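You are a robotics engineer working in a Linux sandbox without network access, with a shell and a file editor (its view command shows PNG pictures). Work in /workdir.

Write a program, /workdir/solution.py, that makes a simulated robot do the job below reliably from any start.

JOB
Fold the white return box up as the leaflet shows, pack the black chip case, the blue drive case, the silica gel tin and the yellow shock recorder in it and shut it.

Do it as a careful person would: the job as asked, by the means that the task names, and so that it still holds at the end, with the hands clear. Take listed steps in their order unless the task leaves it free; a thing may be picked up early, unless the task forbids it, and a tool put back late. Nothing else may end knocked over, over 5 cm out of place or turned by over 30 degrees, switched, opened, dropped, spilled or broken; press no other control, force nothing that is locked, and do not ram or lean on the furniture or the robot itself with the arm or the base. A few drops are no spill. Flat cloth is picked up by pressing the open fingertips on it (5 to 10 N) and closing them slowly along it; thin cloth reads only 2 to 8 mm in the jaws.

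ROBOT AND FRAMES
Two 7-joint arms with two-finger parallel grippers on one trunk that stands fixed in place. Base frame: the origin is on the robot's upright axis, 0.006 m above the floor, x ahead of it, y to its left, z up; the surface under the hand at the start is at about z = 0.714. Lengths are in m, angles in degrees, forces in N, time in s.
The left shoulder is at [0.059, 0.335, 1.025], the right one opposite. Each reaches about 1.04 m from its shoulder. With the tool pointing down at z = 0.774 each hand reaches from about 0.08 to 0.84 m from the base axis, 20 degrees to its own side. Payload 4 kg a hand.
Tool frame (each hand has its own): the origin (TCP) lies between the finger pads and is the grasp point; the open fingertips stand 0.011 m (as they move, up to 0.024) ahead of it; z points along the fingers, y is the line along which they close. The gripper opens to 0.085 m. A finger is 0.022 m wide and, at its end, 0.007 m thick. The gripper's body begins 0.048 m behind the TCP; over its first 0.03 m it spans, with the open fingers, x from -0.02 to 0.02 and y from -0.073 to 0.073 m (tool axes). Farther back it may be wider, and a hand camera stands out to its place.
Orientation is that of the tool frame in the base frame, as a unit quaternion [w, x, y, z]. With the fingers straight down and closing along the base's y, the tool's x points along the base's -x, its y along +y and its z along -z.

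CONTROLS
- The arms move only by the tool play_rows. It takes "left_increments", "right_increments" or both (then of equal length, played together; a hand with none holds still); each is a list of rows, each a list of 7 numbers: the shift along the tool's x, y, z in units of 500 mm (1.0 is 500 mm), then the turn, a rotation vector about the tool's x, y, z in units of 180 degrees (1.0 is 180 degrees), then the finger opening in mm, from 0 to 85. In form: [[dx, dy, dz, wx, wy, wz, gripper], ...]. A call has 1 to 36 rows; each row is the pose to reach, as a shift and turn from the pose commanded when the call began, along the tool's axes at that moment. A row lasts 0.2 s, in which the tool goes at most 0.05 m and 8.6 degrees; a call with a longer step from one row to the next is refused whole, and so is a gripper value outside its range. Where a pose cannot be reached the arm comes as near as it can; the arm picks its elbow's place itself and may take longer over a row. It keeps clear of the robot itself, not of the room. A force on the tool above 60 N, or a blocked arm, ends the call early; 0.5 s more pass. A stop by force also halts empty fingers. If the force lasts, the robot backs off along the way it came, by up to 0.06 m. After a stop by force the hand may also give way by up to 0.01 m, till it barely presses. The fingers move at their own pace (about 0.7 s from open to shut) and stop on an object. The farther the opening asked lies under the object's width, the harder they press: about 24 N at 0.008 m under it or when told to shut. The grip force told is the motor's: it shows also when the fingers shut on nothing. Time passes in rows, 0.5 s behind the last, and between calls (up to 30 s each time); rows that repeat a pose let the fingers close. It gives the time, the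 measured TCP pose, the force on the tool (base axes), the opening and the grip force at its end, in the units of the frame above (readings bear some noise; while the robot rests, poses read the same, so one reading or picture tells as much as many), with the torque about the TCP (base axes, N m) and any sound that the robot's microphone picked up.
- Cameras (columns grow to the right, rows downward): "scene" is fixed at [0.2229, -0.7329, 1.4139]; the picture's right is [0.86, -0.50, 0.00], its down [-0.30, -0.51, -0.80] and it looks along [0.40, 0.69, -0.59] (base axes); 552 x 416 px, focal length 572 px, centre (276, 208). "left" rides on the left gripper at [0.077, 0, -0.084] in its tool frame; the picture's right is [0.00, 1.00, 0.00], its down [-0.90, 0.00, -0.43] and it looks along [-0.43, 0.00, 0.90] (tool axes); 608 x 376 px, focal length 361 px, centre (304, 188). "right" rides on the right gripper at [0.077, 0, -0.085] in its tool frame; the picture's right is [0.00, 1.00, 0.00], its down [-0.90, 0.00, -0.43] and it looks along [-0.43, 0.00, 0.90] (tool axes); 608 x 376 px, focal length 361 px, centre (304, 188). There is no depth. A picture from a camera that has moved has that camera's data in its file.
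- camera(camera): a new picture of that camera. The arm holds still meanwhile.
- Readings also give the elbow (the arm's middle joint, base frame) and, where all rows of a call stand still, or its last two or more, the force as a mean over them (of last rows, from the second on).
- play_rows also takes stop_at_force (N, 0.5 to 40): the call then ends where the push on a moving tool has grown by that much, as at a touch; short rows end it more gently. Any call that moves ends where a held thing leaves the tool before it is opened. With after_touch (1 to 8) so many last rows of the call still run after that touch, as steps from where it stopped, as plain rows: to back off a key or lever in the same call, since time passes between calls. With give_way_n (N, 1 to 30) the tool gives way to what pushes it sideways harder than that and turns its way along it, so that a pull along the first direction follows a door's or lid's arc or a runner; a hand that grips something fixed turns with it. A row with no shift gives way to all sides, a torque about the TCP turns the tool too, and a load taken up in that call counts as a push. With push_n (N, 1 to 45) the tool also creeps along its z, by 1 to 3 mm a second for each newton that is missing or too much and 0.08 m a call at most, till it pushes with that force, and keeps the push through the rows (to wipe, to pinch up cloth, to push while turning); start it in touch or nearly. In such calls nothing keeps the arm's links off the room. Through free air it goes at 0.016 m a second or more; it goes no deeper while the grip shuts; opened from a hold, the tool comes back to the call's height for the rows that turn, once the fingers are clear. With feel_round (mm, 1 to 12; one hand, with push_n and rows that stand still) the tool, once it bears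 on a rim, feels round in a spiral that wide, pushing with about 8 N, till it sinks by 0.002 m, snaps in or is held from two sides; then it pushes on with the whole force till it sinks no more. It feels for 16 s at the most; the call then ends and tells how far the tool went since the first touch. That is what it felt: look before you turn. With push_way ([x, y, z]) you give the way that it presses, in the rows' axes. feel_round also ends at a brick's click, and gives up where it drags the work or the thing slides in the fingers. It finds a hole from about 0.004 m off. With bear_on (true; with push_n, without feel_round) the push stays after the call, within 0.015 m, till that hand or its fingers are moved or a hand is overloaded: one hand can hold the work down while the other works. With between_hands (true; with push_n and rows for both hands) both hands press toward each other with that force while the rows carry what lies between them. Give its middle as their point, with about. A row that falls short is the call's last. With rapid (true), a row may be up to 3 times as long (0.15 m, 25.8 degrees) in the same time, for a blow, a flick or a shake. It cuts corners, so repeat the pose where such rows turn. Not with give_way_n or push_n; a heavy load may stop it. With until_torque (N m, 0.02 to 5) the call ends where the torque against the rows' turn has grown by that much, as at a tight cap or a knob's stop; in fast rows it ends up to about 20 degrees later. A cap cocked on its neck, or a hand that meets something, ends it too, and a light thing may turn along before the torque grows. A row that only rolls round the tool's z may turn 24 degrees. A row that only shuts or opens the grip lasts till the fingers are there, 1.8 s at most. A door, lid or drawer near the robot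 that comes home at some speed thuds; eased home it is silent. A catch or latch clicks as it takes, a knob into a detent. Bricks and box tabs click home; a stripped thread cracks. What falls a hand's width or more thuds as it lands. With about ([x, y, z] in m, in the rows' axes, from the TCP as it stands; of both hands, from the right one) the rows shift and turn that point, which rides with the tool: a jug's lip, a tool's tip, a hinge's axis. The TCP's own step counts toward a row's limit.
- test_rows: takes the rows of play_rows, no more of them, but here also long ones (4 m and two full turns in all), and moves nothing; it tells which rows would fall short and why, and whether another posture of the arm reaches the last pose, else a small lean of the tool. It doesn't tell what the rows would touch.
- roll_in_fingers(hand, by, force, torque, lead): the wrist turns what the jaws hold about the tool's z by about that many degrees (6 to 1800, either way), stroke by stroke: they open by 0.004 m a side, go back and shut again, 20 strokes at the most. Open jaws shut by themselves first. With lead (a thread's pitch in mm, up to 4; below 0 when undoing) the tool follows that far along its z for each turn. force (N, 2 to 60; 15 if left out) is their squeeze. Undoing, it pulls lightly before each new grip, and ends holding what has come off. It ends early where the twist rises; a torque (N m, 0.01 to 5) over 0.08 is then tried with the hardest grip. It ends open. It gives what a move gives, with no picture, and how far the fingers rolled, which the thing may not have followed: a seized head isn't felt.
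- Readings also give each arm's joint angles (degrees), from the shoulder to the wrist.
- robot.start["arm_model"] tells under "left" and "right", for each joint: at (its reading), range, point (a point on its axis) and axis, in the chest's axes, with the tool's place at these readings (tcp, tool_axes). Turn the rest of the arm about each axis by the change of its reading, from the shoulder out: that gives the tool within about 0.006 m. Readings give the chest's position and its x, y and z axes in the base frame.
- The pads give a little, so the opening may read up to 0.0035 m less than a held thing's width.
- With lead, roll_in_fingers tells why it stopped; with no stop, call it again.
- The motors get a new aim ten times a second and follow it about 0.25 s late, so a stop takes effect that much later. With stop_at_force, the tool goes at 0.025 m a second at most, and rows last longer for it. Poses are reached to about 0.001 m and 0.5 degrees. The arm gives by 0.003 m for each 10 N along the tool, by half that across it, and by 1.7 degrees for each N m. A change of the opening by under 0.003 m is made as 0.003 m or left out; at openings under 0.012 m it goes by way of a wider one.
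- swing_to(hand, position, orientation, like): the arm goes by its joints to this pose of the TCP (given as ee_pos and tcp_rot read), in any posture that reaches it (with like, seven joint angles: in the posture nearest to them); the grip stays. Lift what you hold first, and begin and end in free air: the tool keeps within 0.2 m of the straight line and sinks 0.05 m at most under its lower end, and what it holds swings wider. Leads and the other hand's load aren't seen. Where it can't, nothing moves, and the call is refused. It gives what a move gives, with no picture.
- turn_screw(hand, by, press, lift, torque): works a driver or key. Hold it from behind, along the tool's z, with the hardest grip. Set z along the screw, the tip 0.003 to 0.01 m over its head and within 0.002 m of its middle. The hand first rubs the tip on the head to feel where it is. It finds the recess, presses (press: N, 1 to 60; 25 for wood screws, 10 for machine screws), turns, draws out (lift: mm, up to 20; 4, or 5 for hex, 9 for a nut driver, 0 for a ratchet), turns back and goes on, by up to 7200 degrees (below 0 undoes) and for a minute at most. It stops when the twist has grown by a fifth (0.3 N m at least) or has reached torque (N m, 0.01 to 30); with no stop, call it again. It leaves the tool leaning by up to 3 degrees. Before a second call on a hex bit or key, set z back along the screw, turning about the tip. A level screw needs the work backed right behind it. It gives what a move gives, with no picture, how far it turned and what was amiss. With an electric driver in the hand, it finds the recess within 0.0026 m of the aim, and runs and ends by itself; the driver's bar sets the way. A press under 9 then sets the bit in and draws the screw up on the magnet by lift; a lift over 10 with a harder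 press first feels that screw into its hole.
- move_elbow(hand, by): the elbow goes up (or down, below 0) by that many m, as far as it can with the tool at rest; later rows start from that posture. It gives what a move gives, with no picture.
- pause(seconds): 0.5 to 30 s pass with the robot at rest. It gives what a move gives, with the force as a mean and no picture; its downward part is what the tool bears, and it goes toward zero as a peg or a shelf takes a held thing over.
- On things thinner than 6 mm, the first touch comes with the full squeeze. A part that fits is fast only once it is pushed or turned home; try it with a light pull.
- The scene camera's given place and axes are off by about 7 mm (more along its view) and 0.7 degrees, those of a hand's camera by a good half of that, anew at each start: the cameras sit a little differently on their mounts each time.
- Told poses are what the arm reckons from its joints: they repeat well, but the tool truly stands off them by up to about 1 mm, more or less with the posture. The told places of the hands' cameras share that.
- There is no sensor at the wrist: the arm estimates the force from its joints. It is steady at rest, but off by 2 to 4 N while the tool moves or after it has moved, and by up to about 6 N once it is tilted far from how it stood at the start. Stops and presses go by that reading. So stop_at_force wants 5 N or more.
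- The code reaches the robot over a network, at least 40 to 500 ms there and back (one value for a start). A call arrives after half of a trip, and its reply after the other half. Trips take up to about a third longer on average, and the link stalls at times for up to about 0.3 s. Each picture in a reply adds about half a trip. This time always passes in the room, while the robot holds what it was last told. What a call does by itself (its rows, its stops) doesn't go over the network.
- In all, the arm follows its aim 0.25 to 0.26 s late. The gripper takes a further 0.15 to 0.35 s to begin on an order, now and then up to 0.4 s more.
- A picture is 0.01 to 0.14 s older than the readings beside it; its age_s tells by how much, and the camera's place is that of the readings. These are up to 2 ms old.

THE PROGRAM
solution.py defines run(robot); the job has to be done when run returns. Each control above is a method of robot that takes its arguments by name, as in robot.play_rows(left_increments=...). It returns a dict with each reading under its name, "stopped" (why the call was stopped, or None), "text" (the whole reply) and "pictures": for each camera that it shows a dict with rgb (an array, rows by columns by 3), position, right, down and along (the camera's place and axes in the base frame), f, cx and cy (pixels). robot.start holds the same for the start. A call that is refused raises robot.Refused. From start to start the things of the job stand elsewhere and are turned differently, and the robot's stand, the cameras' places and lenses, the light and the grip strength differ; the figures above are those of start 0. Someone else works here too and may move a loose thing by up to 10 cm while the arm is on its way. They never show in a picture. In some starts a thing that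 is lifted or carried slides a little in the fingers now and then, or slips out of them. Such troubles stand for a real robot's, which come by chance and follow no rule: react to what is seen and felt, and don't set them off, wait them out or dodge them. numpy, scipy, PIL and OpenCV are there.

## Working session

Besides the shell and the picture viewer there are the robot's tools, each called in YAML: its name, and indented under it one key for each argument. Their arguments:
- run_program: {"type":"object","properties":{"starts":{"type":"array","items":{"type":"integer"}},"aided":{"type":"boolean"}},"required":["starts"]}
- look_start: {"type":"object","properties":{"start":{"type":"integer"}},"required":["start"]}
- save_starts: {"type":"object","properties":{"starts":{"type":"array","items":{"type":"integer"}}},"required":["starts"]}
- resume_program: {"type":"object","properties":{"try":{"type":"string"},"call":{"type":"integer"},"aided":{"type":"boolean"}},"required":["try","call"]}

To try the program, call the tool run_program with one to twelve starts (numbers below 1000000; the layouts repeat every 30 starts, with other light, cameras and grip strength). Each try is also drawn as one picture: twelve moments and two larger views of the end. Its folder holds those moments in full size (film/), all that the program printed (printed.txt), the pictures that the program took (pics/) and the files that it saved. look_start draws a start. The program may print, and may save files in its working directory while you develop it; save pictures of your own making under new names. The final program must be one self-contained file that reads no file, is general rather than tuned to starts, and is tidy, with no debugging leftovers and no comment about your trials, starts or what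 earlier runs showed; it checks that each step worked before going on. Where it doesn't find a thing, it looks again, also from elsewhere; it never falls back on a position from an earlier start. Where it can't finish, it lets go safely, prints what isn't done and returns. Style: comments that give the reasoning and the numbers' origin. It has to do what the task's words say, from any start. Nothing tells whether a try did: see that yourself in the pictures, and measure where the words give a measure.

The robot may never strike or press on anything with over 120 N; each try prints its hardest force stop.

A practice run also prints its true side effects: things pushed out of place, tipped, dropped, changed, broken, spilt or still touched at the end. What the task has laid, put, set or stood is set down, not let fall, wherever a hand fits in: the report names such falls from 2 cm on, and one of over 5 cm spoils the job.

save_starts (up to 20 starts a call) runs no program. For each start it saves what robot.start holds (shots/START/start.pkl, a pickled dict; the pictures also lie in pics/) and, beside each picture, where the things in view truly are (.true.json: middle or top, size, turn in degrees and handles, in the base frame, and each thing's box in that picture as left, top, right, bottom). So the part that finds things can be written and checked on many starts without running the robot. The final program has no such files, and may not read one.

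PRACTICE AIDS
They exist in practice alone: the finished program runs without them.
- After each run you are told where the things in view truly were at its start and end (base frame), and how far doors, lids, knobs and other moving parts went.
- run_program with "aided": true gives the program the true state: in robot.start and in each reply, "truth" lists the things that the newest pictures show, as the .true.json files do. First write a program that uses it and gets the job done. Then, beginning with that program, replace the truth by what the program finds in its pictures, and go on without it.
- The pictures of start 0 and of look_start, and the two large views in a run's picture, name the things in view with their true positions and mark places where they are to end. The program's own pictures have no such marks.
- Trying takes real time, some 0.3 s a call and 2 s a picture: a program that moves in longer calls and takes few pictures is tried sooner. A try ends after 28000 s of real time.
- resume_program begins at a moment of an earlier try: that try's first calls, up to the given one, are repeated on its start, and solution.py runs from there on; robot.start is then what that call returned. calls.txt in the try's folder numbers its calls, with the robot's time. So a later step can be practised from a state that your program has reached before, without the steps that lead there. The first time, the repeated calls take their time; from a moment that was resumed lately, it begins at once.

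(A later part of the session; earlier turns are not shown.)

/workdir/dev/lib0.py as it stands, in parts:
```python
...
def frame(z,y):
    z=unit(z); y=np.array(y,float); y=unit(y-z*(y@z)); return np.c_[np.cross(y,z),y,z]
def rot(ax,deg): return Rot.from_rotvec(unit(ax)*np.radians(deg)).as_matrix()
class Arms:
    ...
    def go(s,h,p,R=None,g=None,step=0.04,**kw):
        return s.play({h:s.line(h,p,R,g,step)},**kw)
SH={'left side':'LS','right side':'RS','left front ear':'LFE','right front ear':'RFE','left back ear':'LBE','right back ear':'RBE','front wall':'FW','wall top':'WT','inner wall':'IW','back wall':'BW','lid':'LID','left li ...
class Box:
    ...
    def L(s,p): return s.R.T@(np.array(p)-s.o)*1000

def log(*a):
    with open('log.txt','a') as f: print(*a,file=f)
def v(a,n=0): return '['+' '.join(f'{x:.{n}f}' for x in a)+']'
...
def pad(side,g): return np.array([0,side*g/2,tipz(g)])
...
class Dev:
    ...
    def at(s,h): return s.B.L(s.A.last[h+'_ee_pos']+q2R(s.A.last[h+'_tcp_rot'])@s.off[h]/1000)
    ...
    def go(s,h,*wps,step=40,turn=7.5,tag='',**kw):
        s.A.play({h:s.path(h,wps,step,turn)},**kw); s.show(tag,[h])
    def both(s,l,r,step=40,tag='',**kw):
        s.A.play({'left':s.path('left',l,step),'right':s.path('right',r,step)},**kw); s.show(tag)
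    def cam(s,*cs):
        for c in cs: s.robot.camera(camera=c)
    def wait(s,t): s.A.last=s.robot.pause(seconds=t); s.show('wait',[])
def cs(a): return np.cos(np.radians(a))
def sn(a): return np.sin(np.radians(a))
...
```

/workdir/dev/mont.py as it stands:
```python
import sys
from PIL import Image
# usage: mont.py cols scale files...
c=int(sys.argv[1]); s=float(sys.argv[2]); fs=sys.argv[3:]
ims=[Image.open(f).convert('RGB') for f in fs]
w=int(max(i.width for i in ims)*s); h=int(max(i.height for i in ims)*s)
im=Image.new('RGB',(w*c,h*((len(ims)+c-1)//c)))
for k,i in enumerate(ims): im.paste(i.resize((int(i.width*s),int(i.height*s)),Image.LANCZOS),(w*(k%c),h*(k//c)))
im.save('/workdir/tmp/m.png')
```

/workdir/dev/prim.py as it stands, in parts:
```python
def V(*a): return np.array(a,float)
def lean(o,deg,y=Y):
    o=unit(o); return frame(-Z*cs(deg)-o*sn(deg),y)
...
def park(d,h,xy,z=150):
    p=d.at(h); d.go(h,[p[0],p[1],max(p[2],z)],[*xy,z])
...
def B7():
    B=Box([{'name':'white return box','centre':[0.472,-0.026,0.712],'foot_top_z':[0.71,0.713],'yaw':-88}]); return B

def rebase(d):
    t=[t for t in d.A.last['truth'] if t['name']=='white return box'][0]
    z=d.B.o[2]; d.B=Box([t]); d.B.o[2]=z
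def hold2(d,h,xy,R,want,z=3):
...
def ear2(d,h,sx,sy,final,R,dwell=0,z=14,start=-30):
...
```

View /workdir/tmp/m.png

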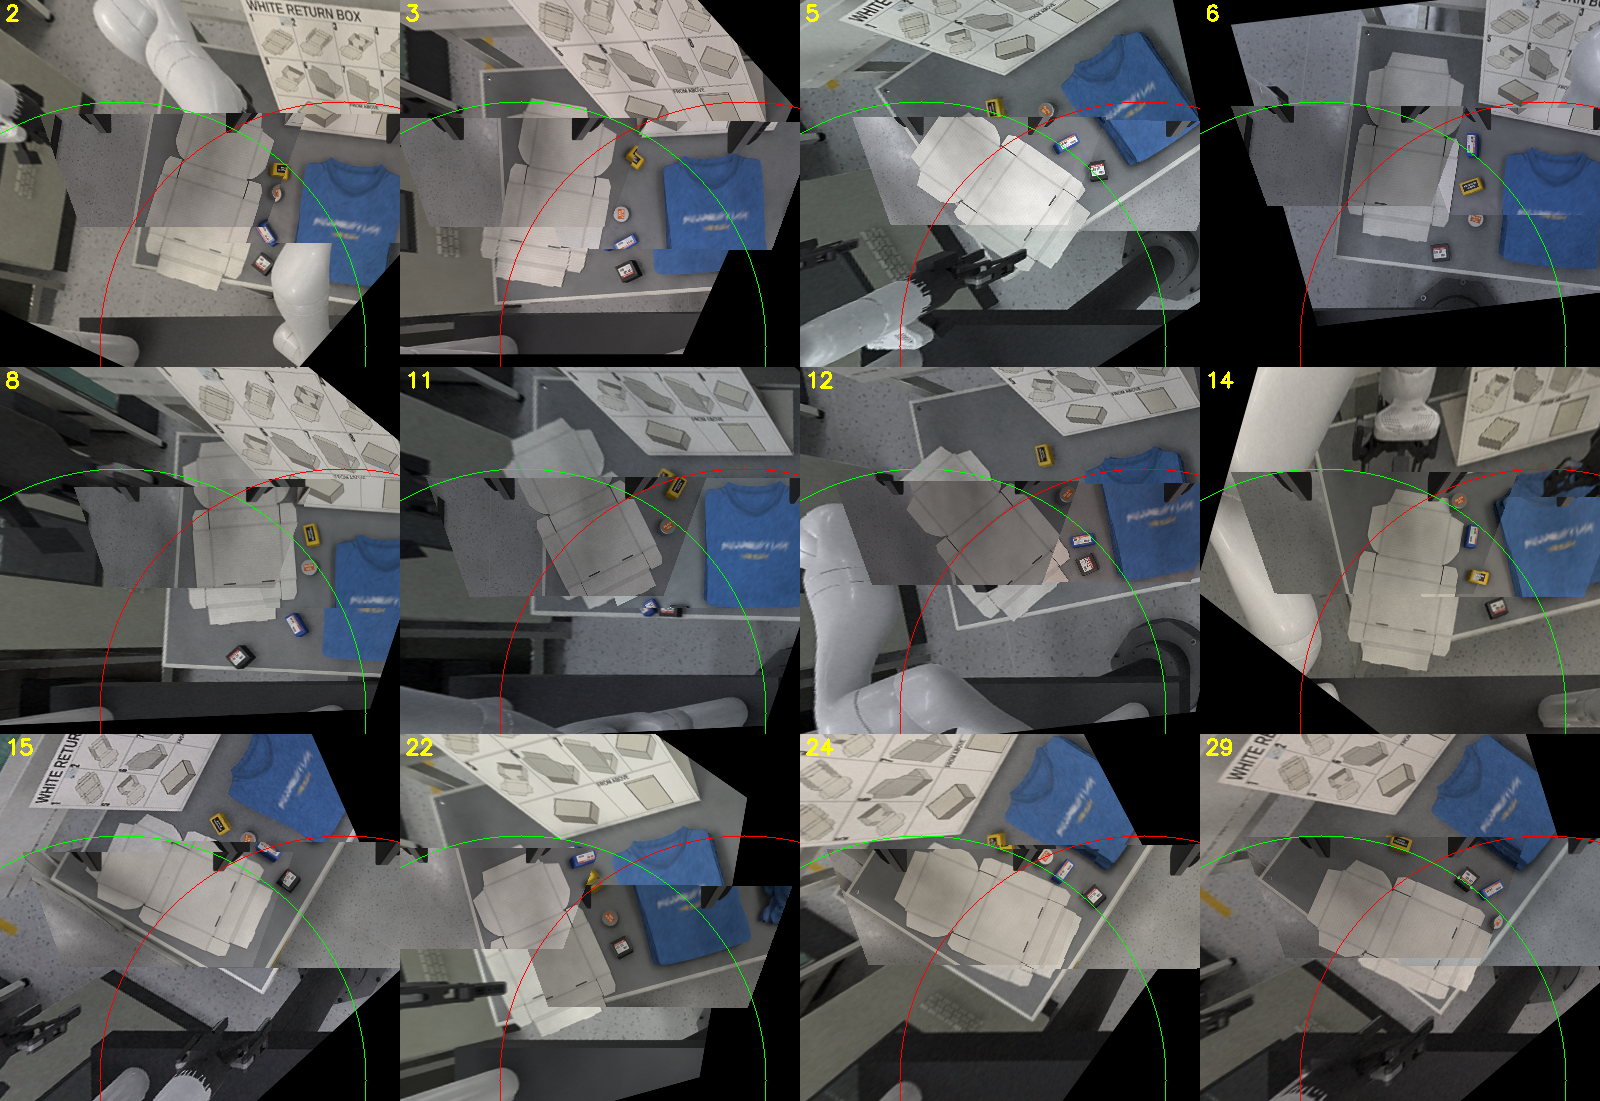

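```bash
cd /workdir && cat > dev/e10.py <<'E'
def main(robot):
    d=Dev(robot,B7()); rebase(d)
    c=V(-82,-20,62)
    d.go('right',(c+40*Z,lean(Y,0,-X),0,pad(0,0)),c)
    d.go('right',[-81,-20,44],step=3)
    d.go('right',c); park(d,'right',(0,-200)); park(d,'left',(0,250))
    items=[([0.285,-0.227],82,51,(-33,42)),([0.53,-0.228],0,46,(-33,-42)),([0.394,-0.236],30,32,(32,42)),([0.636,-0.23],154,36,(32,-42))]
    h='right'
    for xy,yaw,w,to in items:
        p=d.B.L([*xy,0.71]); R=rot(Z,yaw-d.B.a)@D; off=pad(0,w)*[0,0,1]
        d.go(h,([p[0],p[1],100],R,w+20,off),[p[0],p[1],25],[p[0],p[1],10],[p[0],p[1],3])
        c=[p[0],p[1],3]
        d.go(h,(c,None,w-6),c,c)
        d.go(h,[p[0],p[1],90],([*to,90],D if yaw<90 else rot(Z,180)@D),[*to,25],[*to,12],[*to,6],[*to,6])
        d.go(h,([*to,6],None,w+10),[*to,6],[*to,6],[*to,100],tag='put')
    d.cam('right')
    park(d,'right',(-82,-80))
    hold2(d,'right',(-82,-80),lean(-Y,30,-X),[0,4,28],z=54); rebase(d)
    h='left'
    d.go(h,*[([100,250,150],rot(Z,a)@D) for a in (180,90,0)])
    g=20; r=40
    P=lambda a,y,r=r: V(86.5+r*cs(a),y,r*sn(a))
    d.go(h,(P(0,110)+90*Z,lean(Y,15),g,pad(1,g)),P(0,110)+8*Z)
    d.go(h,P(0,110),P(0,91),step=4,tag='scoop')
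    d.go(h,*[P(a,91) for a in (6,12,18,24)],tag='lift')
    d.go(h,*[P(a,91) for a in (30,36,42)],tag='lift')
    d.cam('left','scene')
    d.go(h,P(25,91),P(20,112),step=6,tag='rest')
    d.wait(1)
E
cat runs/032_start7/state.txt dev/lib0.py dev/prim.py dev/e10.py > solution.py
```

```text
(no output)
```

resume_program:
  try: "032_start7"
  call: 122
  aided: true

```text
start 7: the program ran to its end; ended at 341 s after 36 calls; force stops 0; side effects: rb box roll is still touched; picture: runs/034_start7/film.png
truly, at the start (base frame, m): white return box middle [0.472, -0.026, 0.712], turned -88.0 degrees; black chip case middle [0.285, -0.227, 0.719], turned 82.0 degrees; white return box inside top [0.474, -0.026, 0.713], turned -88.0 degrees; blue drive case middle [0.394, -0.236, 0.719], turned -150.0 degrees; silica gel tin middle [0.53, -0.228, 0.719], turned -90.0 degrees; yellow shock recorder middle [0.636, -0.23, 0.719], turned 154.0 degrees; folded blue t-shirt middle [0.446, -0.462, 0.74], turned -92.0 degrees; folded blue t-shirt middle [0.464, -0.458, 0.719], turned -95.0 degrees; white return box front wall middle [0.36, -0.03, 0.712], turned to -0.0 degrees (shut 90.0, open 0.0); white return box wall top middle [0.331, -0.031, 0.712], turned to -0.0 degrees (shut 90.0, open 0.0); white return box inner wall middle [0.302, -0.032, 0.712], turned to -0.0 degrees (shut 90.0, open 0.0); white return box left front ear middle [0.355, 0.097, 0.712], turned to -0.0 degrees (shut 90.0, open 0.0); white return box left side middle [0.467, 0.101, 0.712], turned to 0.0 degrees (shut 90.0, open 0.0); white return box right front ear middle [0.364, -0.157, 0.712], turned to -0.0 degrees (shut 90.0, open 0.0); return box leaflet middle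 [0.807, -0.439, 0.843], turned -96.0 degrees; white return box right side middle [0.476, -0.153, 0.712], turned to 0.0 degrees (shut 90.0, open 0.0)
truly, at the end (base frame, m): white return box middle [0.472, -0.027, 0.712], turned -90.0 degrees; black chip case middle [0.438, 0.017, 0.722], turned 0.0 degrees; white return box inside top [0.474, -0.027, 0.713], turned -90.0 degrees; blue drive case middle [0.503, 0.017, 0.722], turned -180.0 degrees; silica gel tin middle [0.439, -0.068, 0.722], turned -90.0 degrees; yellow shock recorder middle [0.504, -0.068, 0.722], turned -180.0 degrees; white return box left back ear middle [0.562, 0.047, 0.737], turned to 75.7 degrees (shut 90.0, open 0.0); white return box right front ear middle [0.389, -0.099, 0.737], turned to 89.6 degrees (shut 90.0, open 0.0); white return box wall top middle [0.389, -0.027, 0.763], turned to 90.7 degrees (shut 90.0, open 0.0); white return box right side middle [0.472, -0.128, 0.738], turned to 90.0 degrees (shut 90.0, open 0.0); white return box front wall middle [0.385, -0.027, 0.738], turned to 89.7 degrees (shut 90.0, open 0.0); white return box left lid wing middle [0.695, 0.09, 0.712], turned to 0.0 degrees (shut 90.0, open 0.0); white return box left side middle [0.472, 0.075, 0.738], turned to 90.0 degrees (shut 90.0, open 0.0); white return box back wall middle [0.584, -0.027, 0.712], turned to 0.0 degrees (shut 90.0, open 0.0); white return box lid middle [0.691, -0.027, 0.712], turned to -0.0 degrees (shut 90.0, open 0.0); white return box right back ear middle [0.562, -0.1, 0.737], turned to 75.9 degrees (shut 90.0, open 0.0)
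truly, parts that move: white return box front wall turns from 90 (shut) to 0 (open) degrees: -0 at the start, -0 to 90.5 on the way, 89.7 at the end; white return box wall top turns from 90 (shut) to 0 (open) degrees: -0 at the start, -0 to 90.7 on the way, 90.7 at the end; white return box inner wall turns from 90 (shut) to 0 (open) degrees: -0 at the start, -0 to 98.2 on the way, 88.5 at the end; white return box left front ear turns from 90 (shut) to 0 (open) degrees: -0 at the start, -0 to 90.1 on the way, 89.6 at the end; white return box left side turns from 90 (shut) to 0 (open) degrees: 0 at the start, 0 to 90 on the way, 90 at the end; white return box right front ear turns from 90 (shut) to 0 (open) degrees: -0 at the start, -0 to 89.6 on the way, 89.6 at the end; white return box right side turns from 90 (shut) to 0 (open) degrees: 0 at the start, 0 to 90 on the way, 90 at the end; white return box left back ear turns from 90 (shut) to 0 (open) degrees: 75.7 at the start, 75.7 to 75.7 on the way, 75.7 at the end
```

```bash
cd /workdir && r=$(ls -d runs/* | tail -1); cat $r/log.txt; tail -5 $r/calls.txt; python3 dev/mont.py 3 0.8 $(ls $r/pics/*.png | tail -3)
```

```text
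resume 255.1 255.3
258s  r:[-82.5 -19.2 62.6] F[-0 1 -0] g0 box[0 0 2]0/0 WT=81 IW=98 FW=90 LFE=90 RS=90 LS=90 RBE=76 LBE=76  
260s  r:[-80.6 -19.3 53.8] F[-3 -3 20] g0 WT=86 IW=93  
260s  r:[-82.3 -19.0 62.6] F[-0 -1 -2] g0  
262s  r:[-0.0 -199.2 150.1] F[-0 2 -1] g0  
265s  l:[0.2 249.9 150.3] F[0 -1 -1] g40  
267s  r:[-190.8 -196.7 2.7] F[-0 1 0] g71  
269s  r:[-190.7 -196.7 2.9] F[-0 2 2] g51  
274s  r:[-33.4 43.1 6.4] F[1 0 0] g51  
277s put r:[-33.4 42.4 100.4] F[1 1 -1] g61  
280s  r:[53.7 -206.7 2.8] F[-0 0 0] g66  
283s  r:[53.8 -206.5 3.0] F[-0 0 0] g46  
286s  r:[-33.5 -42.0 6.2] F[-1 1 1] g46  
289s put r:[-33.1 -41.5 99.2] F[-0 -0 -0] g56  
292s  r:[-82.3 -209.7 3.5] F[0 1 0] g52  
294s  r:[-82.2 -209.8 3.5] F[0 1 0] g32  
298s  r:[31.9 43.0 6.7] F[0 1 2] g32  
300s put r:[31.6 42.6 101.1] F[-0 1 -1] g42  
306s  r:[159.7 -211.8 3.2] F[1 0 0] g56  
307s  r:[159.8 -211.7 3.1] F[0 0 0] g36  
311s  r:[31.3 -41.4 6.5] F[1 2 -0] g36  
314s put r:[31.4 -41.0 99.8] F[-0 1 0] g46  
315s  r:[-82.6 -80.3 150.2] F[2 1 -2] g46  
320s  r:[-82.3 -79.2 69.7] F[1 -0 -1] g0  
321s hold r:[-81.7 -79.5 58.6] F[-3 -3 28] g0 WT=90 IW=89  
322s hold r:[-82.2 -79.7 59.0] F[1 6 26] g0  
330s  l:[99.9 249.9 149.4] F[2 -0 -1] g40  
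332s  l:[127.0 109.5 8.1] F[1 -1 0] g20  
334s scoop l:[128.7 94.7 2.0] F[3 5 3] g21 box[2 -3 2]-1/0  
336s lift l:[123.1 90.6 16.6] F[1 0 -1] g20 box[3 -4 2]-2/0  
337s lift l:[116.1 91.1 27.2] F[1 1 1] g20  
339s rest l:[124.0 112.1 14.3] F[2 1 -0] g20  
341s wait  
154 337.0 s play_rows
155 337.1 s camera
156 337.2 s camera
157 339.0 s play_rows
158 340.6 s pause
```

View /workdir/tmp/m.png

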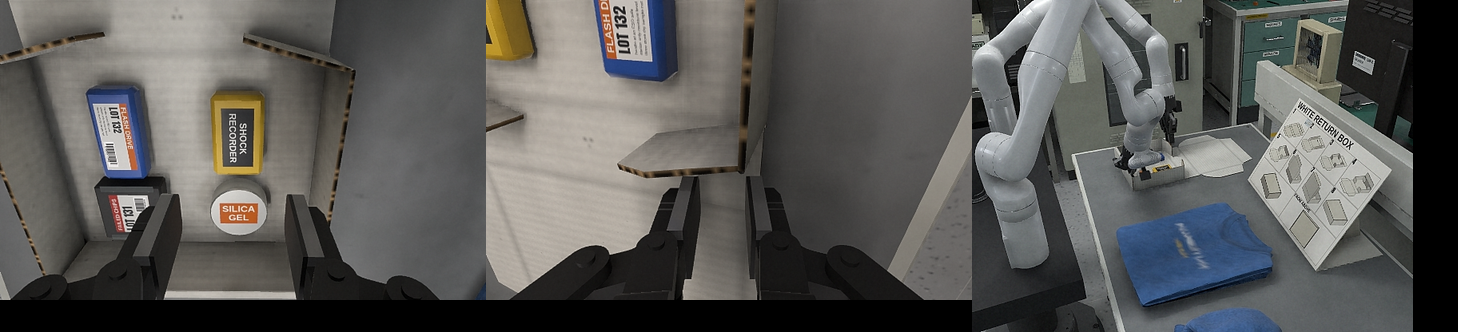

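```bash
cd /workdir && sed -n '140,150p' runs/034_start7/calls.txt; cat > dev/e11.py <<'E'
def lidpt(bw,ld,s,y,n=0):
    u=lambda a:V(cs(a),0,sn(a))
    return V(86.5,y,1.5)+51*u(bw)+s*u(bw+ld)+n*u(bw+ld+90)
def main(robot):
    d=Dev(robot,B7()); rebase(d)
    h='right'; R=lean(-Y,40,-X); c=V(-83,-66,35)
    d.go(h,(c-70*R[:,2],R,36,pad(0,0)),c-20*R[:,2],c-10*R[:,2],c)
    d.go(h,(c,None,0),c,c,c,tag='pinch')
    d.go('left',*[([200,250,150],rot(Z,a)@D,0) for a in (180,90)])
    H=V(-88,0,0)
    d.go(h,*[(H+rot(Y,-a)@(c-H),rot(Y,-a)@R) for a in (2,4,6,8,10,12)],tag='tilt')
    d.cam('left','scene')
    L=lean(Y,30,-X)
    d.go('left',([225,165,100],L,0,pad(0,0)),[225,165,12],[225,145,12],[225,130,12],tag='under')
    d.both([[225,y,z] for y,z in zip(np.linspace(130,122,6),np.linspace(12,25,6))],[(H+rot(Y,-a)@(c-H),rot(Y,-a)@R) for a in (10,8,6,4,2,0)],tag='down')
    d.cam('left','scene')
    d.go('left',*[lidpt(a,0,np.interp(a,[20,90],[88,110]),np.interp(a,[20,70],[122,112]),np.interp(a,[20,90],[-25,-8.5])) for a in np.arange(24,61,6)])
    d.go('left',*[lidpt(a,0,np.interp(a,[20,90],[88,110]),np.interp(a,[20,70],[122,112]),np.interp(a,[20,90],[-25,-8.5])) for a in np.arange(66,91,6)])
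    d.cam('left','scene')
    d.go('left',*[lidpt(90,a,110,112,-8.5) for a in np.arange(6,43,6)])
    d.go('left',*[lidpt(90,a,110,112,-8.5) for a in np.arange(48,79,6)])
    d.cam('left','scene'); d.wait(10)
    d.go('left',*[lidpt(a,a-12,110,112,-8.5) for a in np.arange(86,40,-5)])
    p=d.at('left'); d.go('left',p+[10,100,50]); d.wait(2)
    d.cam('scene')
E
cat runs/034_start7/state.txt dev/lib0.py dev/prim.py dev/e11.py > solution.py
```

```text
140 305.5 s play_rows
141 307.3 s play_rows
142 310.7 s play_rows
143 313.6 s play_rows
144 313.7 s camera
145 315.3 s play_rows
146 319.6 s play_rows
147 321.0 s play_rows
148 321.8 s play_rows
149 329.5 s play_rows
150 330.3 s play_rows
```

resume_program:
  try: "034_start7"
  call: 145
  aided: true

```text
start 7: the program ran to its end; ended at 360 s after 23 calls; force stops 0; side effects: rb box front is still touched; rb box inner is still touched; picture: runs/035_start7/film.png
truly, at the start (base frame, m): white return box middle [0.472, -0.026, 0.712], turned -88.0 degrees; black chip case middle [0.285, -0.227, 0.719], turned 82.0 degrees; white return box inside top [0.474, -0.026, 0.713], turned -88.0 degrees; blue drive case middle [0.394, -0.236, 0.719], turned -150.0 degrees; silica gel tin middle [0.53, -0.228, 0.719], turned -90.0 degrees; yellow shock recorder middle [0.636, -0.23, 0.719], turned 154.0 degrees; folded blue t-shirt middle [0.446, -0.462, 0.74], turned -92.0 degrees; folded blue t-shirt middle [0.464, -0.458, 0.719], turned -95.0 degrees; white return box front wall middle [0.36, -0.03, 0.712], turned to -0.0 degrees (shut 90.0, open 0.0); white return box wall top middle [0.331, -0.031, 0.712], turned to -0.0 degrees (shut 90.0, open 0.0); white return box inner wall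 middle [0.302, -0.032, 0.712], turned to -0.0 degrees (shut 90.0, open 0.0); white return box left front ear middle [0.355, 0.097, 0.712], turned to -0.0 degrees (shut 90.0, open 0.0); white return box left side middle [0.467, 0.101, 0.712], turned to 0.0 degrees (shut 90.0, open 0.0); white return box right front ear middle [0.364, -0.157, 0.712], turned to -0.0 degrees (shut 90.0, open 0.0); return box leaflet middle [0.807, -0.439, 0.843], turned -96.0 degrees; white return box right side middle [0.476, -0.153, 0.712], turned to 0.0 degrees (shut 90.0, open 0.0)
truly, at the end (base frame, m): white return box middle [0.468, -0.019, 0.72], turned -88.0 degrees; black chip case middle [0.433, 0.021, 0.734], turned 2.0 degrees; white return box inside top [0.47, -0.019, 0.722], turned -88.0 degrees; blue drive case middle [0.499, 0.022, 0.734], turned -179.0 degrees; silica gel tin middle [0.437, -0.063, 0.727], turned -88.0 degrees; yellow shock recorder middle [0.502, -0.061, 0.727], turned -178.0 degrees; white return box right front ear middle [0.388, -0.097, 0.74], turned to 89.6 degrees (shut 90.0, open 0.0); white return box wall top middle [0.385, -0.026, 0.772], turned to 86.1 degrees (shut 90.0, open 0.0); white return box inner wall middle [0.388, -0.024, 0.747], turned to 94.4 degrees (shut 90.0, open 0.0); white return box front wall middle [0.382, -0.024, 0.746], turned to 89.5 degrees (shut 90.0, open 0.0); white return box right side middle [0.472, -0.122, 0.737], turned to 89.0 degrees (shut 90.0, open 0.0); white return box left front ear middle [0.382, 0.048, 0.752], turned to 89.6 degrees (shut 90.0, open 0.0); white return box left lid wing middle [0.663, 0.101, 0.789], turned to 1.3 degrees (shut 90.0, open 0.0); white return box right back ear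 middle [0.561, -0.091, 0.74], turned to 76.2 degrees (shut 90.0, open 0.0); white return box left side middle [0.464, 0.081, 0.755], turned to 89.0 degrees (shut 90.0, open 0.0); white return box back wall middle [0.58, -0.014, 0.72], turned to -0.0 degrees (shut 90.0, open 0.0)
truly, parts that move: white return box front wall turns from 90 (shut) to 0 (open) degrees: -0 at the start, -0 to 90.5 on the way, 89.5 at the end; white return box wall top turns from 90 (shut) to 0 (open) degrees: -0 at the start, -0 to 86.5 on the way, 86.1 at the end; white return box inner wall turns from 90 (shut) to 0 (open) degrees: -0 at the start, -0 to 98.2 on the way, 94.4 at the end; white return box left front ear turns from 90 (shut) to 0 (open) degrees: -0 at the start, -0 to 90 on the way, 89.6 at the end; white return box left side turns from 90 (shut) to 0 (open) degrees: 0 at the start, 0 to 90 on the way, 89 at the end; white return box right front ear turns from 90 (shut) to 0 (open) degrees: -0 at the start, -0 to 89.6 on the way, 89.6 at the end; white return box right side turns from 90 (shut) to 0 (open) degrees: 0 at the start, 0 to 90 on the way, 89 at the end; white return box left back ear turns from 90 (shut) to 0 (open) degrees: 75.7 at the start, 75.7 to 76.5 on the way, 75.9 at the end
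```

```bash
cd /workdir && r=$(ls -d runs/* | tail -1); cat $r/log.txt; tail -3 $r/calls.txt; python3 dev/mont.py 3 0.8 $(ls $r/pics/*.png | tail -9)
```

```text
resume 315.3 315.3
320s  r:[-83.7 -65.9 35.8] F[1 0 -1] g36 box[0 0 2]0/0 WT=86 IW=93 FW=89 RS=90 LFE=90 RBE=76 LS=90 LBE=76  
322s pinch r:[-83.7 -65.9 35.8] F[1 0 -1] g10  
328s  l:[199.8 249.7 149.9] F[1 1 -0] g0  
330s tilt r:[-90.9 -66.2 35.6] F[1 1 0] g10 box[-2 0 18]0/11 IW=94 BW=-2  
332s under l:[224.7 129.8 11.8] F[-0 -1 0] g0 box[-2 -1 18]0/11  
334s down l:[225.1 122.5 24.2] F[1 1 -3] g0 r:[-82.0 -67.4 36.2] F[-1 -3 2] g10 box[4 -3 6]-1/2 LW=6 LID=12 BW=10  
336s  l:[176.1 113.9 125.1] F[2 2 -1] g0 box[3 2 17]-1/7 LID=58 BW=14  
338s  l:[95.0 111.9 162.9] F[0 -1 1] g0 box[-2 5 12]1/5 LW=3 LID=98  
340s  l:[19.0 112.2 140.1] F[0 1 -0] g0 box[-1 5 11]1/5 LW=1 BW=-0  
342s  l:[-19.9 112.1 83.4] F[1 1 -0] g0 box[-1 4 11]1/5  
353s wait box[-1 4 11]0/5  
356s  l:[170.2 112.1 135.2] F[1 -2 -1] g0 LID=43  
357s  l:[179.8 211.2 184.7] F[0 -1 0] g0  
360s wait box[-1 4 10]0/5  
166 357.4 s play_rows
167 360.0 s pause
168 360.1 s camera
```

View /workdir/tmp/m.png

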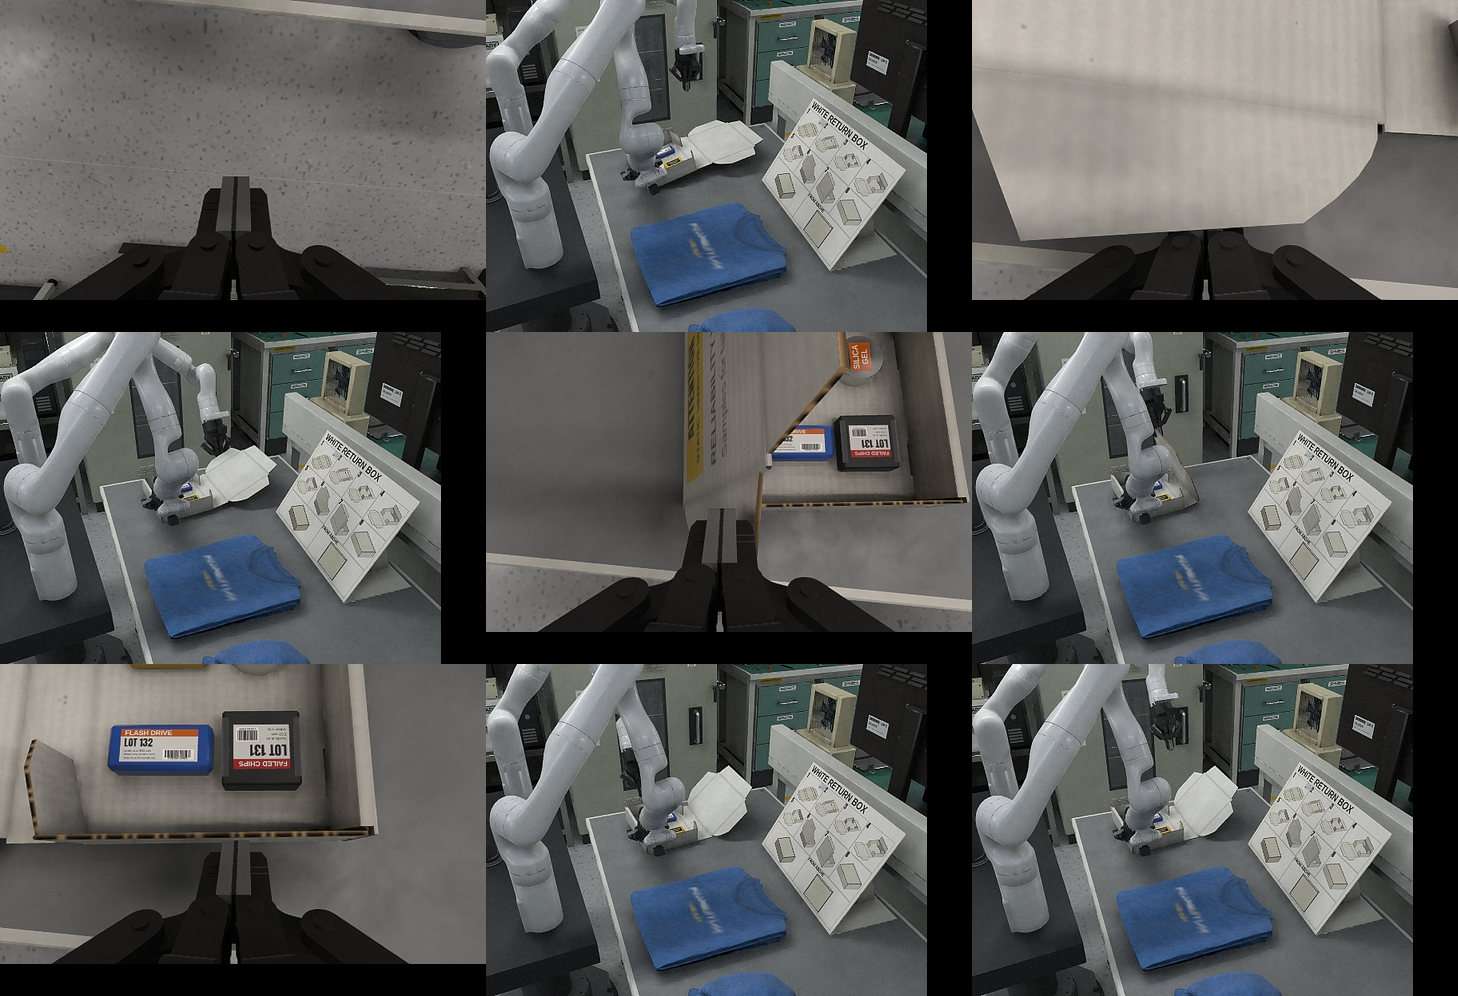

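```bash
cd /workdir && cat > dev/e12.py <<'E'
def lidpt(bw,ld,s,y,n=0):
    u=lambda a:V(cs(a),0,sn(a))
    return V(86.5,y,1.5)+51*u(bw)+s*u(bw+ld)+n*u(bw+ld+90)
def main(robot):
    d=Dev(robot,B7()); rebase(d)
    c=V(-82,-20,62)
    d.go('right',(c+40*Z,lean(Y,0,-X),0,pad(0,0)),c)
    d.go('right',[-81,-20,40],step=3)
    d.go('right',c); park(d,'left',(0,250))
    d.go('left',*[([100,250,150],rot(Z,a)@D,0) for a in (180,90,0)])
    hold2(d,'right',(50,-30),lean(-Y,22,-X),[0,0,25])
    ear2(d,'left',1,1,160,lean(Y,0),8,start=65); d.wait(1)
    park(d,'left',(0,200)); park(d,'right',(0,-200))
    hold2(d,'left',(50,30),lean(Y,22,-X),[0,0,25])
    ear2(d,'right',1,-1,165,lean(Y,0),3,start=65); d.wait(1)
    park(d,'right',(0,-200)); park(d,'left',(200,250)); d.cam('scene'); rebase(d)
    items=[([0.285,-0.227],82,51,(-33,42)),([0.53,-0.228],0,46,(-33,-42)),([0.394,-0.236],30,32,(32,42)),([0.636,-0.23],154,36,(32,-42))]
    h='right'
    for xy,yaw,w,to in items:
        p=d.B.L([*xy,0.71]); R=rot(Z,yaw-d.B.a)@D; off=pad(0,w)*[0,0,1]
        d.go(h,([p[0],p[1],100],R,w+20,off),[p[0],p[1],25],[p[0],p[1],10],[p[0],p[1],3])
        c=[p[0],p[1],3]
        d.go(h,(c,None,w-6),c,c)
        d.go(h,[p[0],p[1],90],([*to,90],D if yaw<90 else rot(Z,180)@D),[*to,25],[*to,12],[*to,6],[*to,6])
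        d.go(h,([*to,6],None,w+10),[*to,6],[*to,6],[*to,100],tag='put')
    h='right'; R=lean(-Y,40,-X); c=V(-83,-66,35)
    d.go(h,(c-70*R[:,2],R,36,pad(0,0)),c-20*R[:,2],c-10*R[:,2],c)
    d.go(h,(c,None,0),c,c,c,tag='pinch')
    H=V(-88,0,0)
    d.go(h,*[(H+rot(Y,-a)@(c-H),rot(Y,-a)@R) for a in (2,4,6,8,10)],tag='tilt')
    L=lean(Y,30,-X)
    d.go('left',([225,165,100],L,0,pad(0,0)),[225,165,12],[225,145,12],[225,130,12],tag='under')
    d.both([[225,y,z] for y,z in zip(np.linspace(130,122,6),np.linspace(12,25,6))],[(H+rot(Y,-a)@(c-H)-Z*(10-a)*0.7,rot(Y,-a)@R) for a in (10,8,6,4,2,0)],tag='down')
    P=lambda a:lidpt(a,0,np.interp(a,[20,90],[88,110]),np.interp(a,[20,70],[122,112]),np.interp(a,[20,90],[-25,-8.5]))
    d.go('left',*[P(a) for a in np.arange(24,43,6)])
    d.go('left',*[P(a) for a in np.arange(48,67,6)])
    d.go('left',*[P(a) for a in np.arange(72,91,6)])
    d.cam('left','scene')
    d.go('left',*[lidpt(90,a,110,112,-8.5) for a in np.arange(6,43,6)])
    d.go('left',*[lidpt(90,a,110,112,-8.5) for a in np.arange(48,79,6)])
    d.cam('left','scene'); d.wait(10)
    d.go('left',*[lidpt(a,a-12,110,112,-8.5) for a in np.arange(86,40,-5)])
    p=d.at('left'); d.go('left',p+[10,100,50]); d.wait(2)
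    d.cam('left','scene')
E
cat runs/032_start7/state.txt dev/lib0.py dev/prim.py dev/e12.py > solution.py
```

```text
(no output)
```

resume_program:
  try: "032_start7"
  call: 122
  aided: true

```text
start 7: the program ran to its end; ended at 414 s after 67 calls; force stops 0; side effects: rb box front is still touched; rb box inner is still touched; picture: runs/036_start7/film.png
truly, at the start (base frame, m): white return box middle [0.472, -0.026, 0.712], turned -88.0 degrees; black chip case middle [0.285, -0.227, 0.719], turned 82.0 degrees; white return box inside top [0.474, -0.026, 0.713], turned -88.0 degrees; blue drive case middle [0.394, -0.236, 0.719], turned -150.0 degrees; silica gel tin middle [0.53, -0.228, 0.719], turned -90.0 degrees; yellow shock recorder middle [0.636, -0.23, 0.719], turned 154.0 degrees; folded blue t-shirt middle [0.446, -0.462, 0.74], turned -92.0 degrees; folded blue t-shirt middle [0.464, -0.458, 0.719], turned -95.0 degrees; white return box front wall middle [0.36, -0.03, 0.712], turned to -0.0 degrees (shut 90.0, open 0.0); white return box wall top middle [0.331, -0.031, 0.712], turned to -0.0 degrees (shut 90.0, open 0.0); white return box inner wall middle [0.302, -0.032, 0.712], turned to -0.0 degrees (shut 90.0, open 0.0); white return box left front ear middle [0.355, 0.097, 0.712], turned to -0.0 degrees (shut 90.0, open 0.0); white return box left side middle [0.467, 0.101, 0.712], turned to 0.0 degrees (shut 90.0, open 0.0); white return box right front ear middle [0.364, -0.157, 0.712], turned to -0.0 degrees (shut 90.0, open 0.0); return box leaflet middle [0.807, -0.439, 0.843], turned -96.0 degrees; white return box right side middle [0.476, -0.153, 0.712], turned to 0.0 degrees (shut 90.0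, open 0.0)
truly, at the end (base frame, m): white return box middle [0.466, -0.021, 0.712], turned -87.0 degrees; black chip case middle [0.434, 0.019, 0.722], turned 2.0 degrees; blue drive case middle [0.499, 0.019, 0.722], turned -178.0 degrees; yellow shock recorder middle [0.501, -0.065, 0.722], turned -178.0 degrees; white return box right front ear middle [0.387, -0.098, 0.737], turned to 89.6 degrees (shut 90.0, open 0.0); white return box wall top middle [0.383, -0.025, 0.763], turned to 93.3 degrees (shut 90.0, open 0.0); white return box front wall middle [0.38, -0.026, 0.738], turned to 89.5 degrees (shut 90.0, open 0.0); white return box inner wall middle [0.386, -0.025, 0.737], turned to 87.2 degrees (shut 90.0, open 0.0); white return box right side middle [0.472, -0.122, 0.738], turned to 90.0 degrees (shut 90.0, open 0.0); white return box left lid wing middle [0.61, 0.103, 0.824], turned to 10.1 degrees (shut 90.0, open 0.0); white return box right back ear middle [0.551, -0.09, 0.737], turned to 94.9 degrees (shut 90.0, open 0.0); white return box left side middle [0.461, 0.08, 0.738], turned to 91.5 degrees (shut 90.0, open 0.0); white return box back wall middle [0.573, -0.016, 0.727], turned to 36.5 degrees (shut 90.0, open 0.0); white return box lid flap middle [0.649, -0.012, 0.918], turned to 0.0 degrees (shut 90.0, open 0.0); white return box left back ear middle [0.544, 0.055, 0.737], turned to 94.3 degrees (shut 90.0, open 0.0); white return box lid middle [0.618, -0.013, 0.82], turned to 36.0 degrees (shut 90.0, open 0.0)
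truly, parts that move: white return box front wall turns from 90 (shut) to 0 (open) degrees: -0 at the start, -0 to 90.5 on the way, 89.5 at the end; white return box wall top turns from 90 (shut) to 0 (open) degrees: -0 at the start, -0 to 93.4 on the way, 93.3 at the end; white return box inner wall turns from 90 (shut) to 0 (open) degrees: -0 at the start, -0 to 98.2 on the way, 87.2 at the end; white return box left front ear turns from 90 (shut) to 0 (open) degrees: -0 at the start, -0 to 90.1 on the way, 90 at the end; white return box left side turns from 90 (shut) to 0 (open) degrees: 0 at the start, 0 to 91.6 on the way, 91.5 at the end; white return box right front ear turns from 90 (shut) to 0 (open) degrees: -0 at the start, -0 to 89.6 on the way, 89.6 at the end; white return box right side turns from 90 (shut) to 0 (open) degrees: 0 at the start, 0 to 90 on the way, 90 at the end; white return box left back ear turns from 90 (shut) to 0 (open) degrees: 75.7 at the start, 75.7 to 160.8 on the way, 94.3 at the end
```

```bash
cd /workdir && r=$(ls -d runs/* | tail -1); cat $r/log.txt; tail -3 $r/calls.txt; python3 dev/mont.py 3 0.8 $(ls $r/pics/*.png | tail -6)
```

```text
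resume 255.1 255.3
258s  r:[-82.5 -19.2 62.6] F[-0 1 -0] g0 box[0 0 2]0/0 WT=81 IW=98 FW=90 LFE=90 RS=90 LS=90 RBE=76 LBE=76  
260s  r:[-80.4 -19.2 53.0] F[-5 -4 28] g0 WT=93 IW=86  
260s  r:[-82.8 -19.0 62.3] F[0 0 -2] g0 box[-1 0 2]0/0  
263s  l:[0.5 250.3 149.5] F[1 1 0] g40  
271s  l:[100.6 249.5 150.0] F[1 0 0] g0  
273s  r:[50.1 -28.8 18.8] F[1 1 -1] g0  
275s hold r:[49.8 -28.2 6.3] F[-5 -3 21] g0 box[0 0 2]0/0  
276s hold r:[49.8 -28.1 6.5] F[1 3 19] g0  
276s hold r:[49.8 -28.2 6.4] F[-1 0 25] g0  
278s  l:[124.7 68.4 14.0] F[3 -1 1] g0  
280s ear l:[127.2 75.4 14.2] F[1 1 -0] g0  
282s ear l:[48.4 72.4 13.9] F[3 -1 1] g0 LBE=161  
291s wait  
293s ear l:[126.8 75.8 64.1] F[2 0 -2] g0 LBE=96  
295s wait  
298s  l:[0.1 199.4 150.0] F[0 -1 1] g0  
300s  r:[-0.5 -199.4 150.5] F[1 2 -1] g0 box[-2 -1 2]0/0  
305s  l:[49.7 29.5 18.6] F[-0 -0 0] g0  
306s hold l:[55.5 27.1 8.8] F[-2 -1 19] g0 LBE=89 LS=92  
307s hold l:[56.2 26.9 8.3] F[-1 1 22] g0  
308s hold l:[56.3 27.0 8.3] F[-1 1 24] g0  
312s  r:[124.3 -68.7 14.8] F[-0 0 -1] g0  
314s ear r:[126.6 -74.8 14.4] F[-1 2 -0] g0  
316s ear r:[46.5 -75.9 14.1] F[-1 2 -0] g0 RBE=164  
320s wait  
322s ear r:[127.0 -75.3 64.8] F[-0 0 -3] g0 RBE=95  
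324s wait  
326s  r:[-0.5 -200.5 149.8] F[1 1 -1] g0  
329s  l:[200.3 249.7 150.5] F[2 -1 1] g0 box[-2 0 2]0/0 LBE=94  
333s  r:[-188.7 -197.9 2.3] F[-0 1 -1] g71 box[0 0 2]0/0  
336s  r:[-189.2 -197.5 2.5] F[-0 0 -0] g51  
340s  r:[-33.8 42.7 6.4] F[-1 0 1] g51  
343s put r:[-33.6 42.5 100.8] F[-0 -0 -1] g61  
345s  r:[55.5 -207.1 2.3] F[-0 1 1] g66  
347s  r:[55.4 -206.6 2.7] F[-1 1 1] g46  
350s  r:[-33.1 -41.6 5.8] F[-0 1 1] g46  
352s put r:[-33.3 -42.0 100.8] F[0 0 -0] g56  
355s  r:[-80.7 -210.7 2.4] F[-0 2 -0] g52  
357s  r:[-80.4 -210.2 2.8] F[-0 2 0] g32  
361s  r:[31.6 42.3 6.5] F[1 0 2] g32  
363s put r:[31.7 42.4 100.8] F[-0 1 -1] g42  
368s  r:[161.7 -212.8 2.6] F[0 1 1] g56  
371s  r:[161.6 -212.6 2.7] F[0 1 1] g36  
374s  r:[31.3 -41.9 6.5] F[1 1 0] g36  
376s put r:[31.3 -41.6 100.7] F[-1 1 -1] g46  
380s  r:[-83.7 -65.3 34.6] F[1 0 -1] g36  
382s pinch r:[-83.8 -65.3 35.2] F[1 1 -0] g10  
384s tilt r:[-90.0 -65.9 35.3] F[2 2 -0] g10 box[-2 0 16]0/9 IW=87 BW=-2  
386s under l:[225.1 129.9 11.7] F[0 1 -2] g0 box[-0 -2 16]-1/9  
388s down l:[224.9 121.6 25.0] F[-1 1 -2] g0 r:[-83.1 -66.4 35.3] F[-4 -1 17] g10 box[4 -4 4]-2/2 LW=4 LID=8  
389s  l:[208.9 118.4 85.2] F[1 4 -2] g0 box[6 -5 5]-3/2  
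391s  l:[162.2 114.8 136.5] F[1 3 -4] g0 box[6 -5 7]-3/2  
392s  l:[96.7 113.1 163.4] F[1 3 -1] g0 box[4 -3 9]-2/3  
394s  l:[19.8 112.1 140.6] F[3 0 1] g0 box[-1 2 2]1/0 LID=39  
396s  l:[-14.9 111.7 92.3] F[3 -1 16] g0 LW=25 RW=-29 LID=66  
407s wait LW=23 RW=-35  
409s  l:[171.7 112.7 136.6] F[-0 1 2] g0 LW=10 LID=44 BW=32  
411s  l:[182.0 211.0 186.2] F[1 1 0] g0 BW=36 LID=36  
414s wait  
187 413.9 s pause
188 414.0 s camera
189 414.1 s camera
```

View /workdir/tmp/m.png

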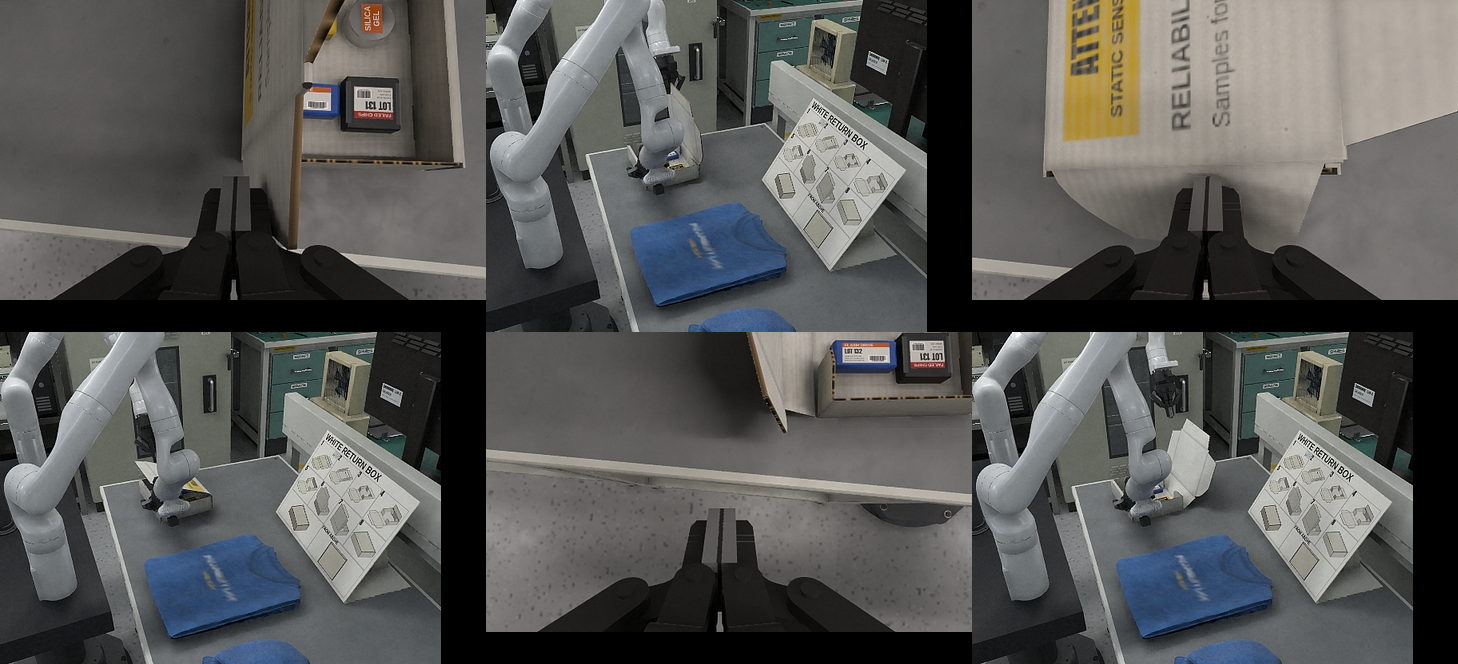

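```bash
cd /workdir && grep -n " 39[2-6]" runs/036_start7/calls.txt; cat >> dev/prim.py <<'E'
def lidpt(bw,ld,s,y,n=0):
    u=lambda a:V(cs(a),0,sn(a))
    return V(86.5,y,1.5)+51*u(bw)+s*u(bw+ld)+n*u(bw+ld+90)
def survey(d):
    A={}
    for c in('scene','left','right'):
        d.A.last=d.robot.camera(camera=c)
        for t in d.A.last['truth']:
            if t['name'][17:] in SH: A[SH[t['name'][17:]]]=t['now']
            if t['name']=='white return box': A['box']=t
    log({k:x for k,x in A.items() if k in('BW','LID','LW','RW','FL')},'box' in A and (v(d.B.L(A['box']['centre'])),A['box']['yaw']+90-d.B.a))
    return A
def rebase2(d,A):
    z=d.B.o[2]; d.B=Box([A['box']]); d.B.o[2]=z
E
cat > dev/e13.py <<'E'
def main(robot):
    d=Dev(robot,B7()); rebase(d)
    h='right'; p=d.at(h); R=lean(-Y,40,-X)
    d.go(h,(p,None,30),p,p); d.go(h,p-60*R[:,2],([0,-230,150],lean(-Y,10,-X))); survey(d)
    d.go('left',*[lidpt(90,a,110,108,-6) for a in np.arange(48,89,5)]); survey(d)
    d.wait(10)
    d.go('left',*[lidpt(a,a,110,112,-8.5) for a in np.arange(86,40,-5)])
    p=d.at('left'); d.go('left',p+[10,100,50]); d.wait(2)
    d.both([([100,150,330],lean(Y,0,-X),60)],[([100,-150,330],lean(Y,0,-X),60)])
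    A=survey(d); rebase2(d,A)
    bw,ld=A['BW'],A['LID']
    U=V(cs(bw+ld),0,sn(bw+ld)); N=V(-U[2],0,U[0])
    def W(k,a,s,g,r=30,gam=20):
        Q=rot(U,k*a)
        return (lidpt(bw,ld,s,k*96.7)+Q@(k*r*Y),Q@frame(-U*cs(gam)-k*Y*sn(gam),N),g,pad(0,0))
    B=lambda *L,**kw:d.both([W(1,*x) for x in L],[W(-1,*x) for x in L],**kw)
    B((0,200,60,50),(0,118,60))
    B(*[(0,118,0)]*5,tag='pinch')
    B(*[(a,118,0) for a in np.arange(7,50,7)]); 
    B(*[(a,118,0) for a in np.arange(56,92,7)]); survey(d)
    d.wait(5)
    B(*[(a,118,0) for a in np.arange(84,48,-7)])
    B(*[(49,118,40)]*3); B((49,160,40,70)); survey(d)
E
cat runs/036_start7/state.txt dev/lib0.py dev/prim.py dev/e13.py > solution.py
```

```text
177:177 392.0 s play_rows
178:178 392.1 s camera
179:179 392.2 s camera
180:180 394.2 s play_rows
181:181 396.0 s play_rows
182:182 396.1 s camera
183:183 396.2 s camera
```

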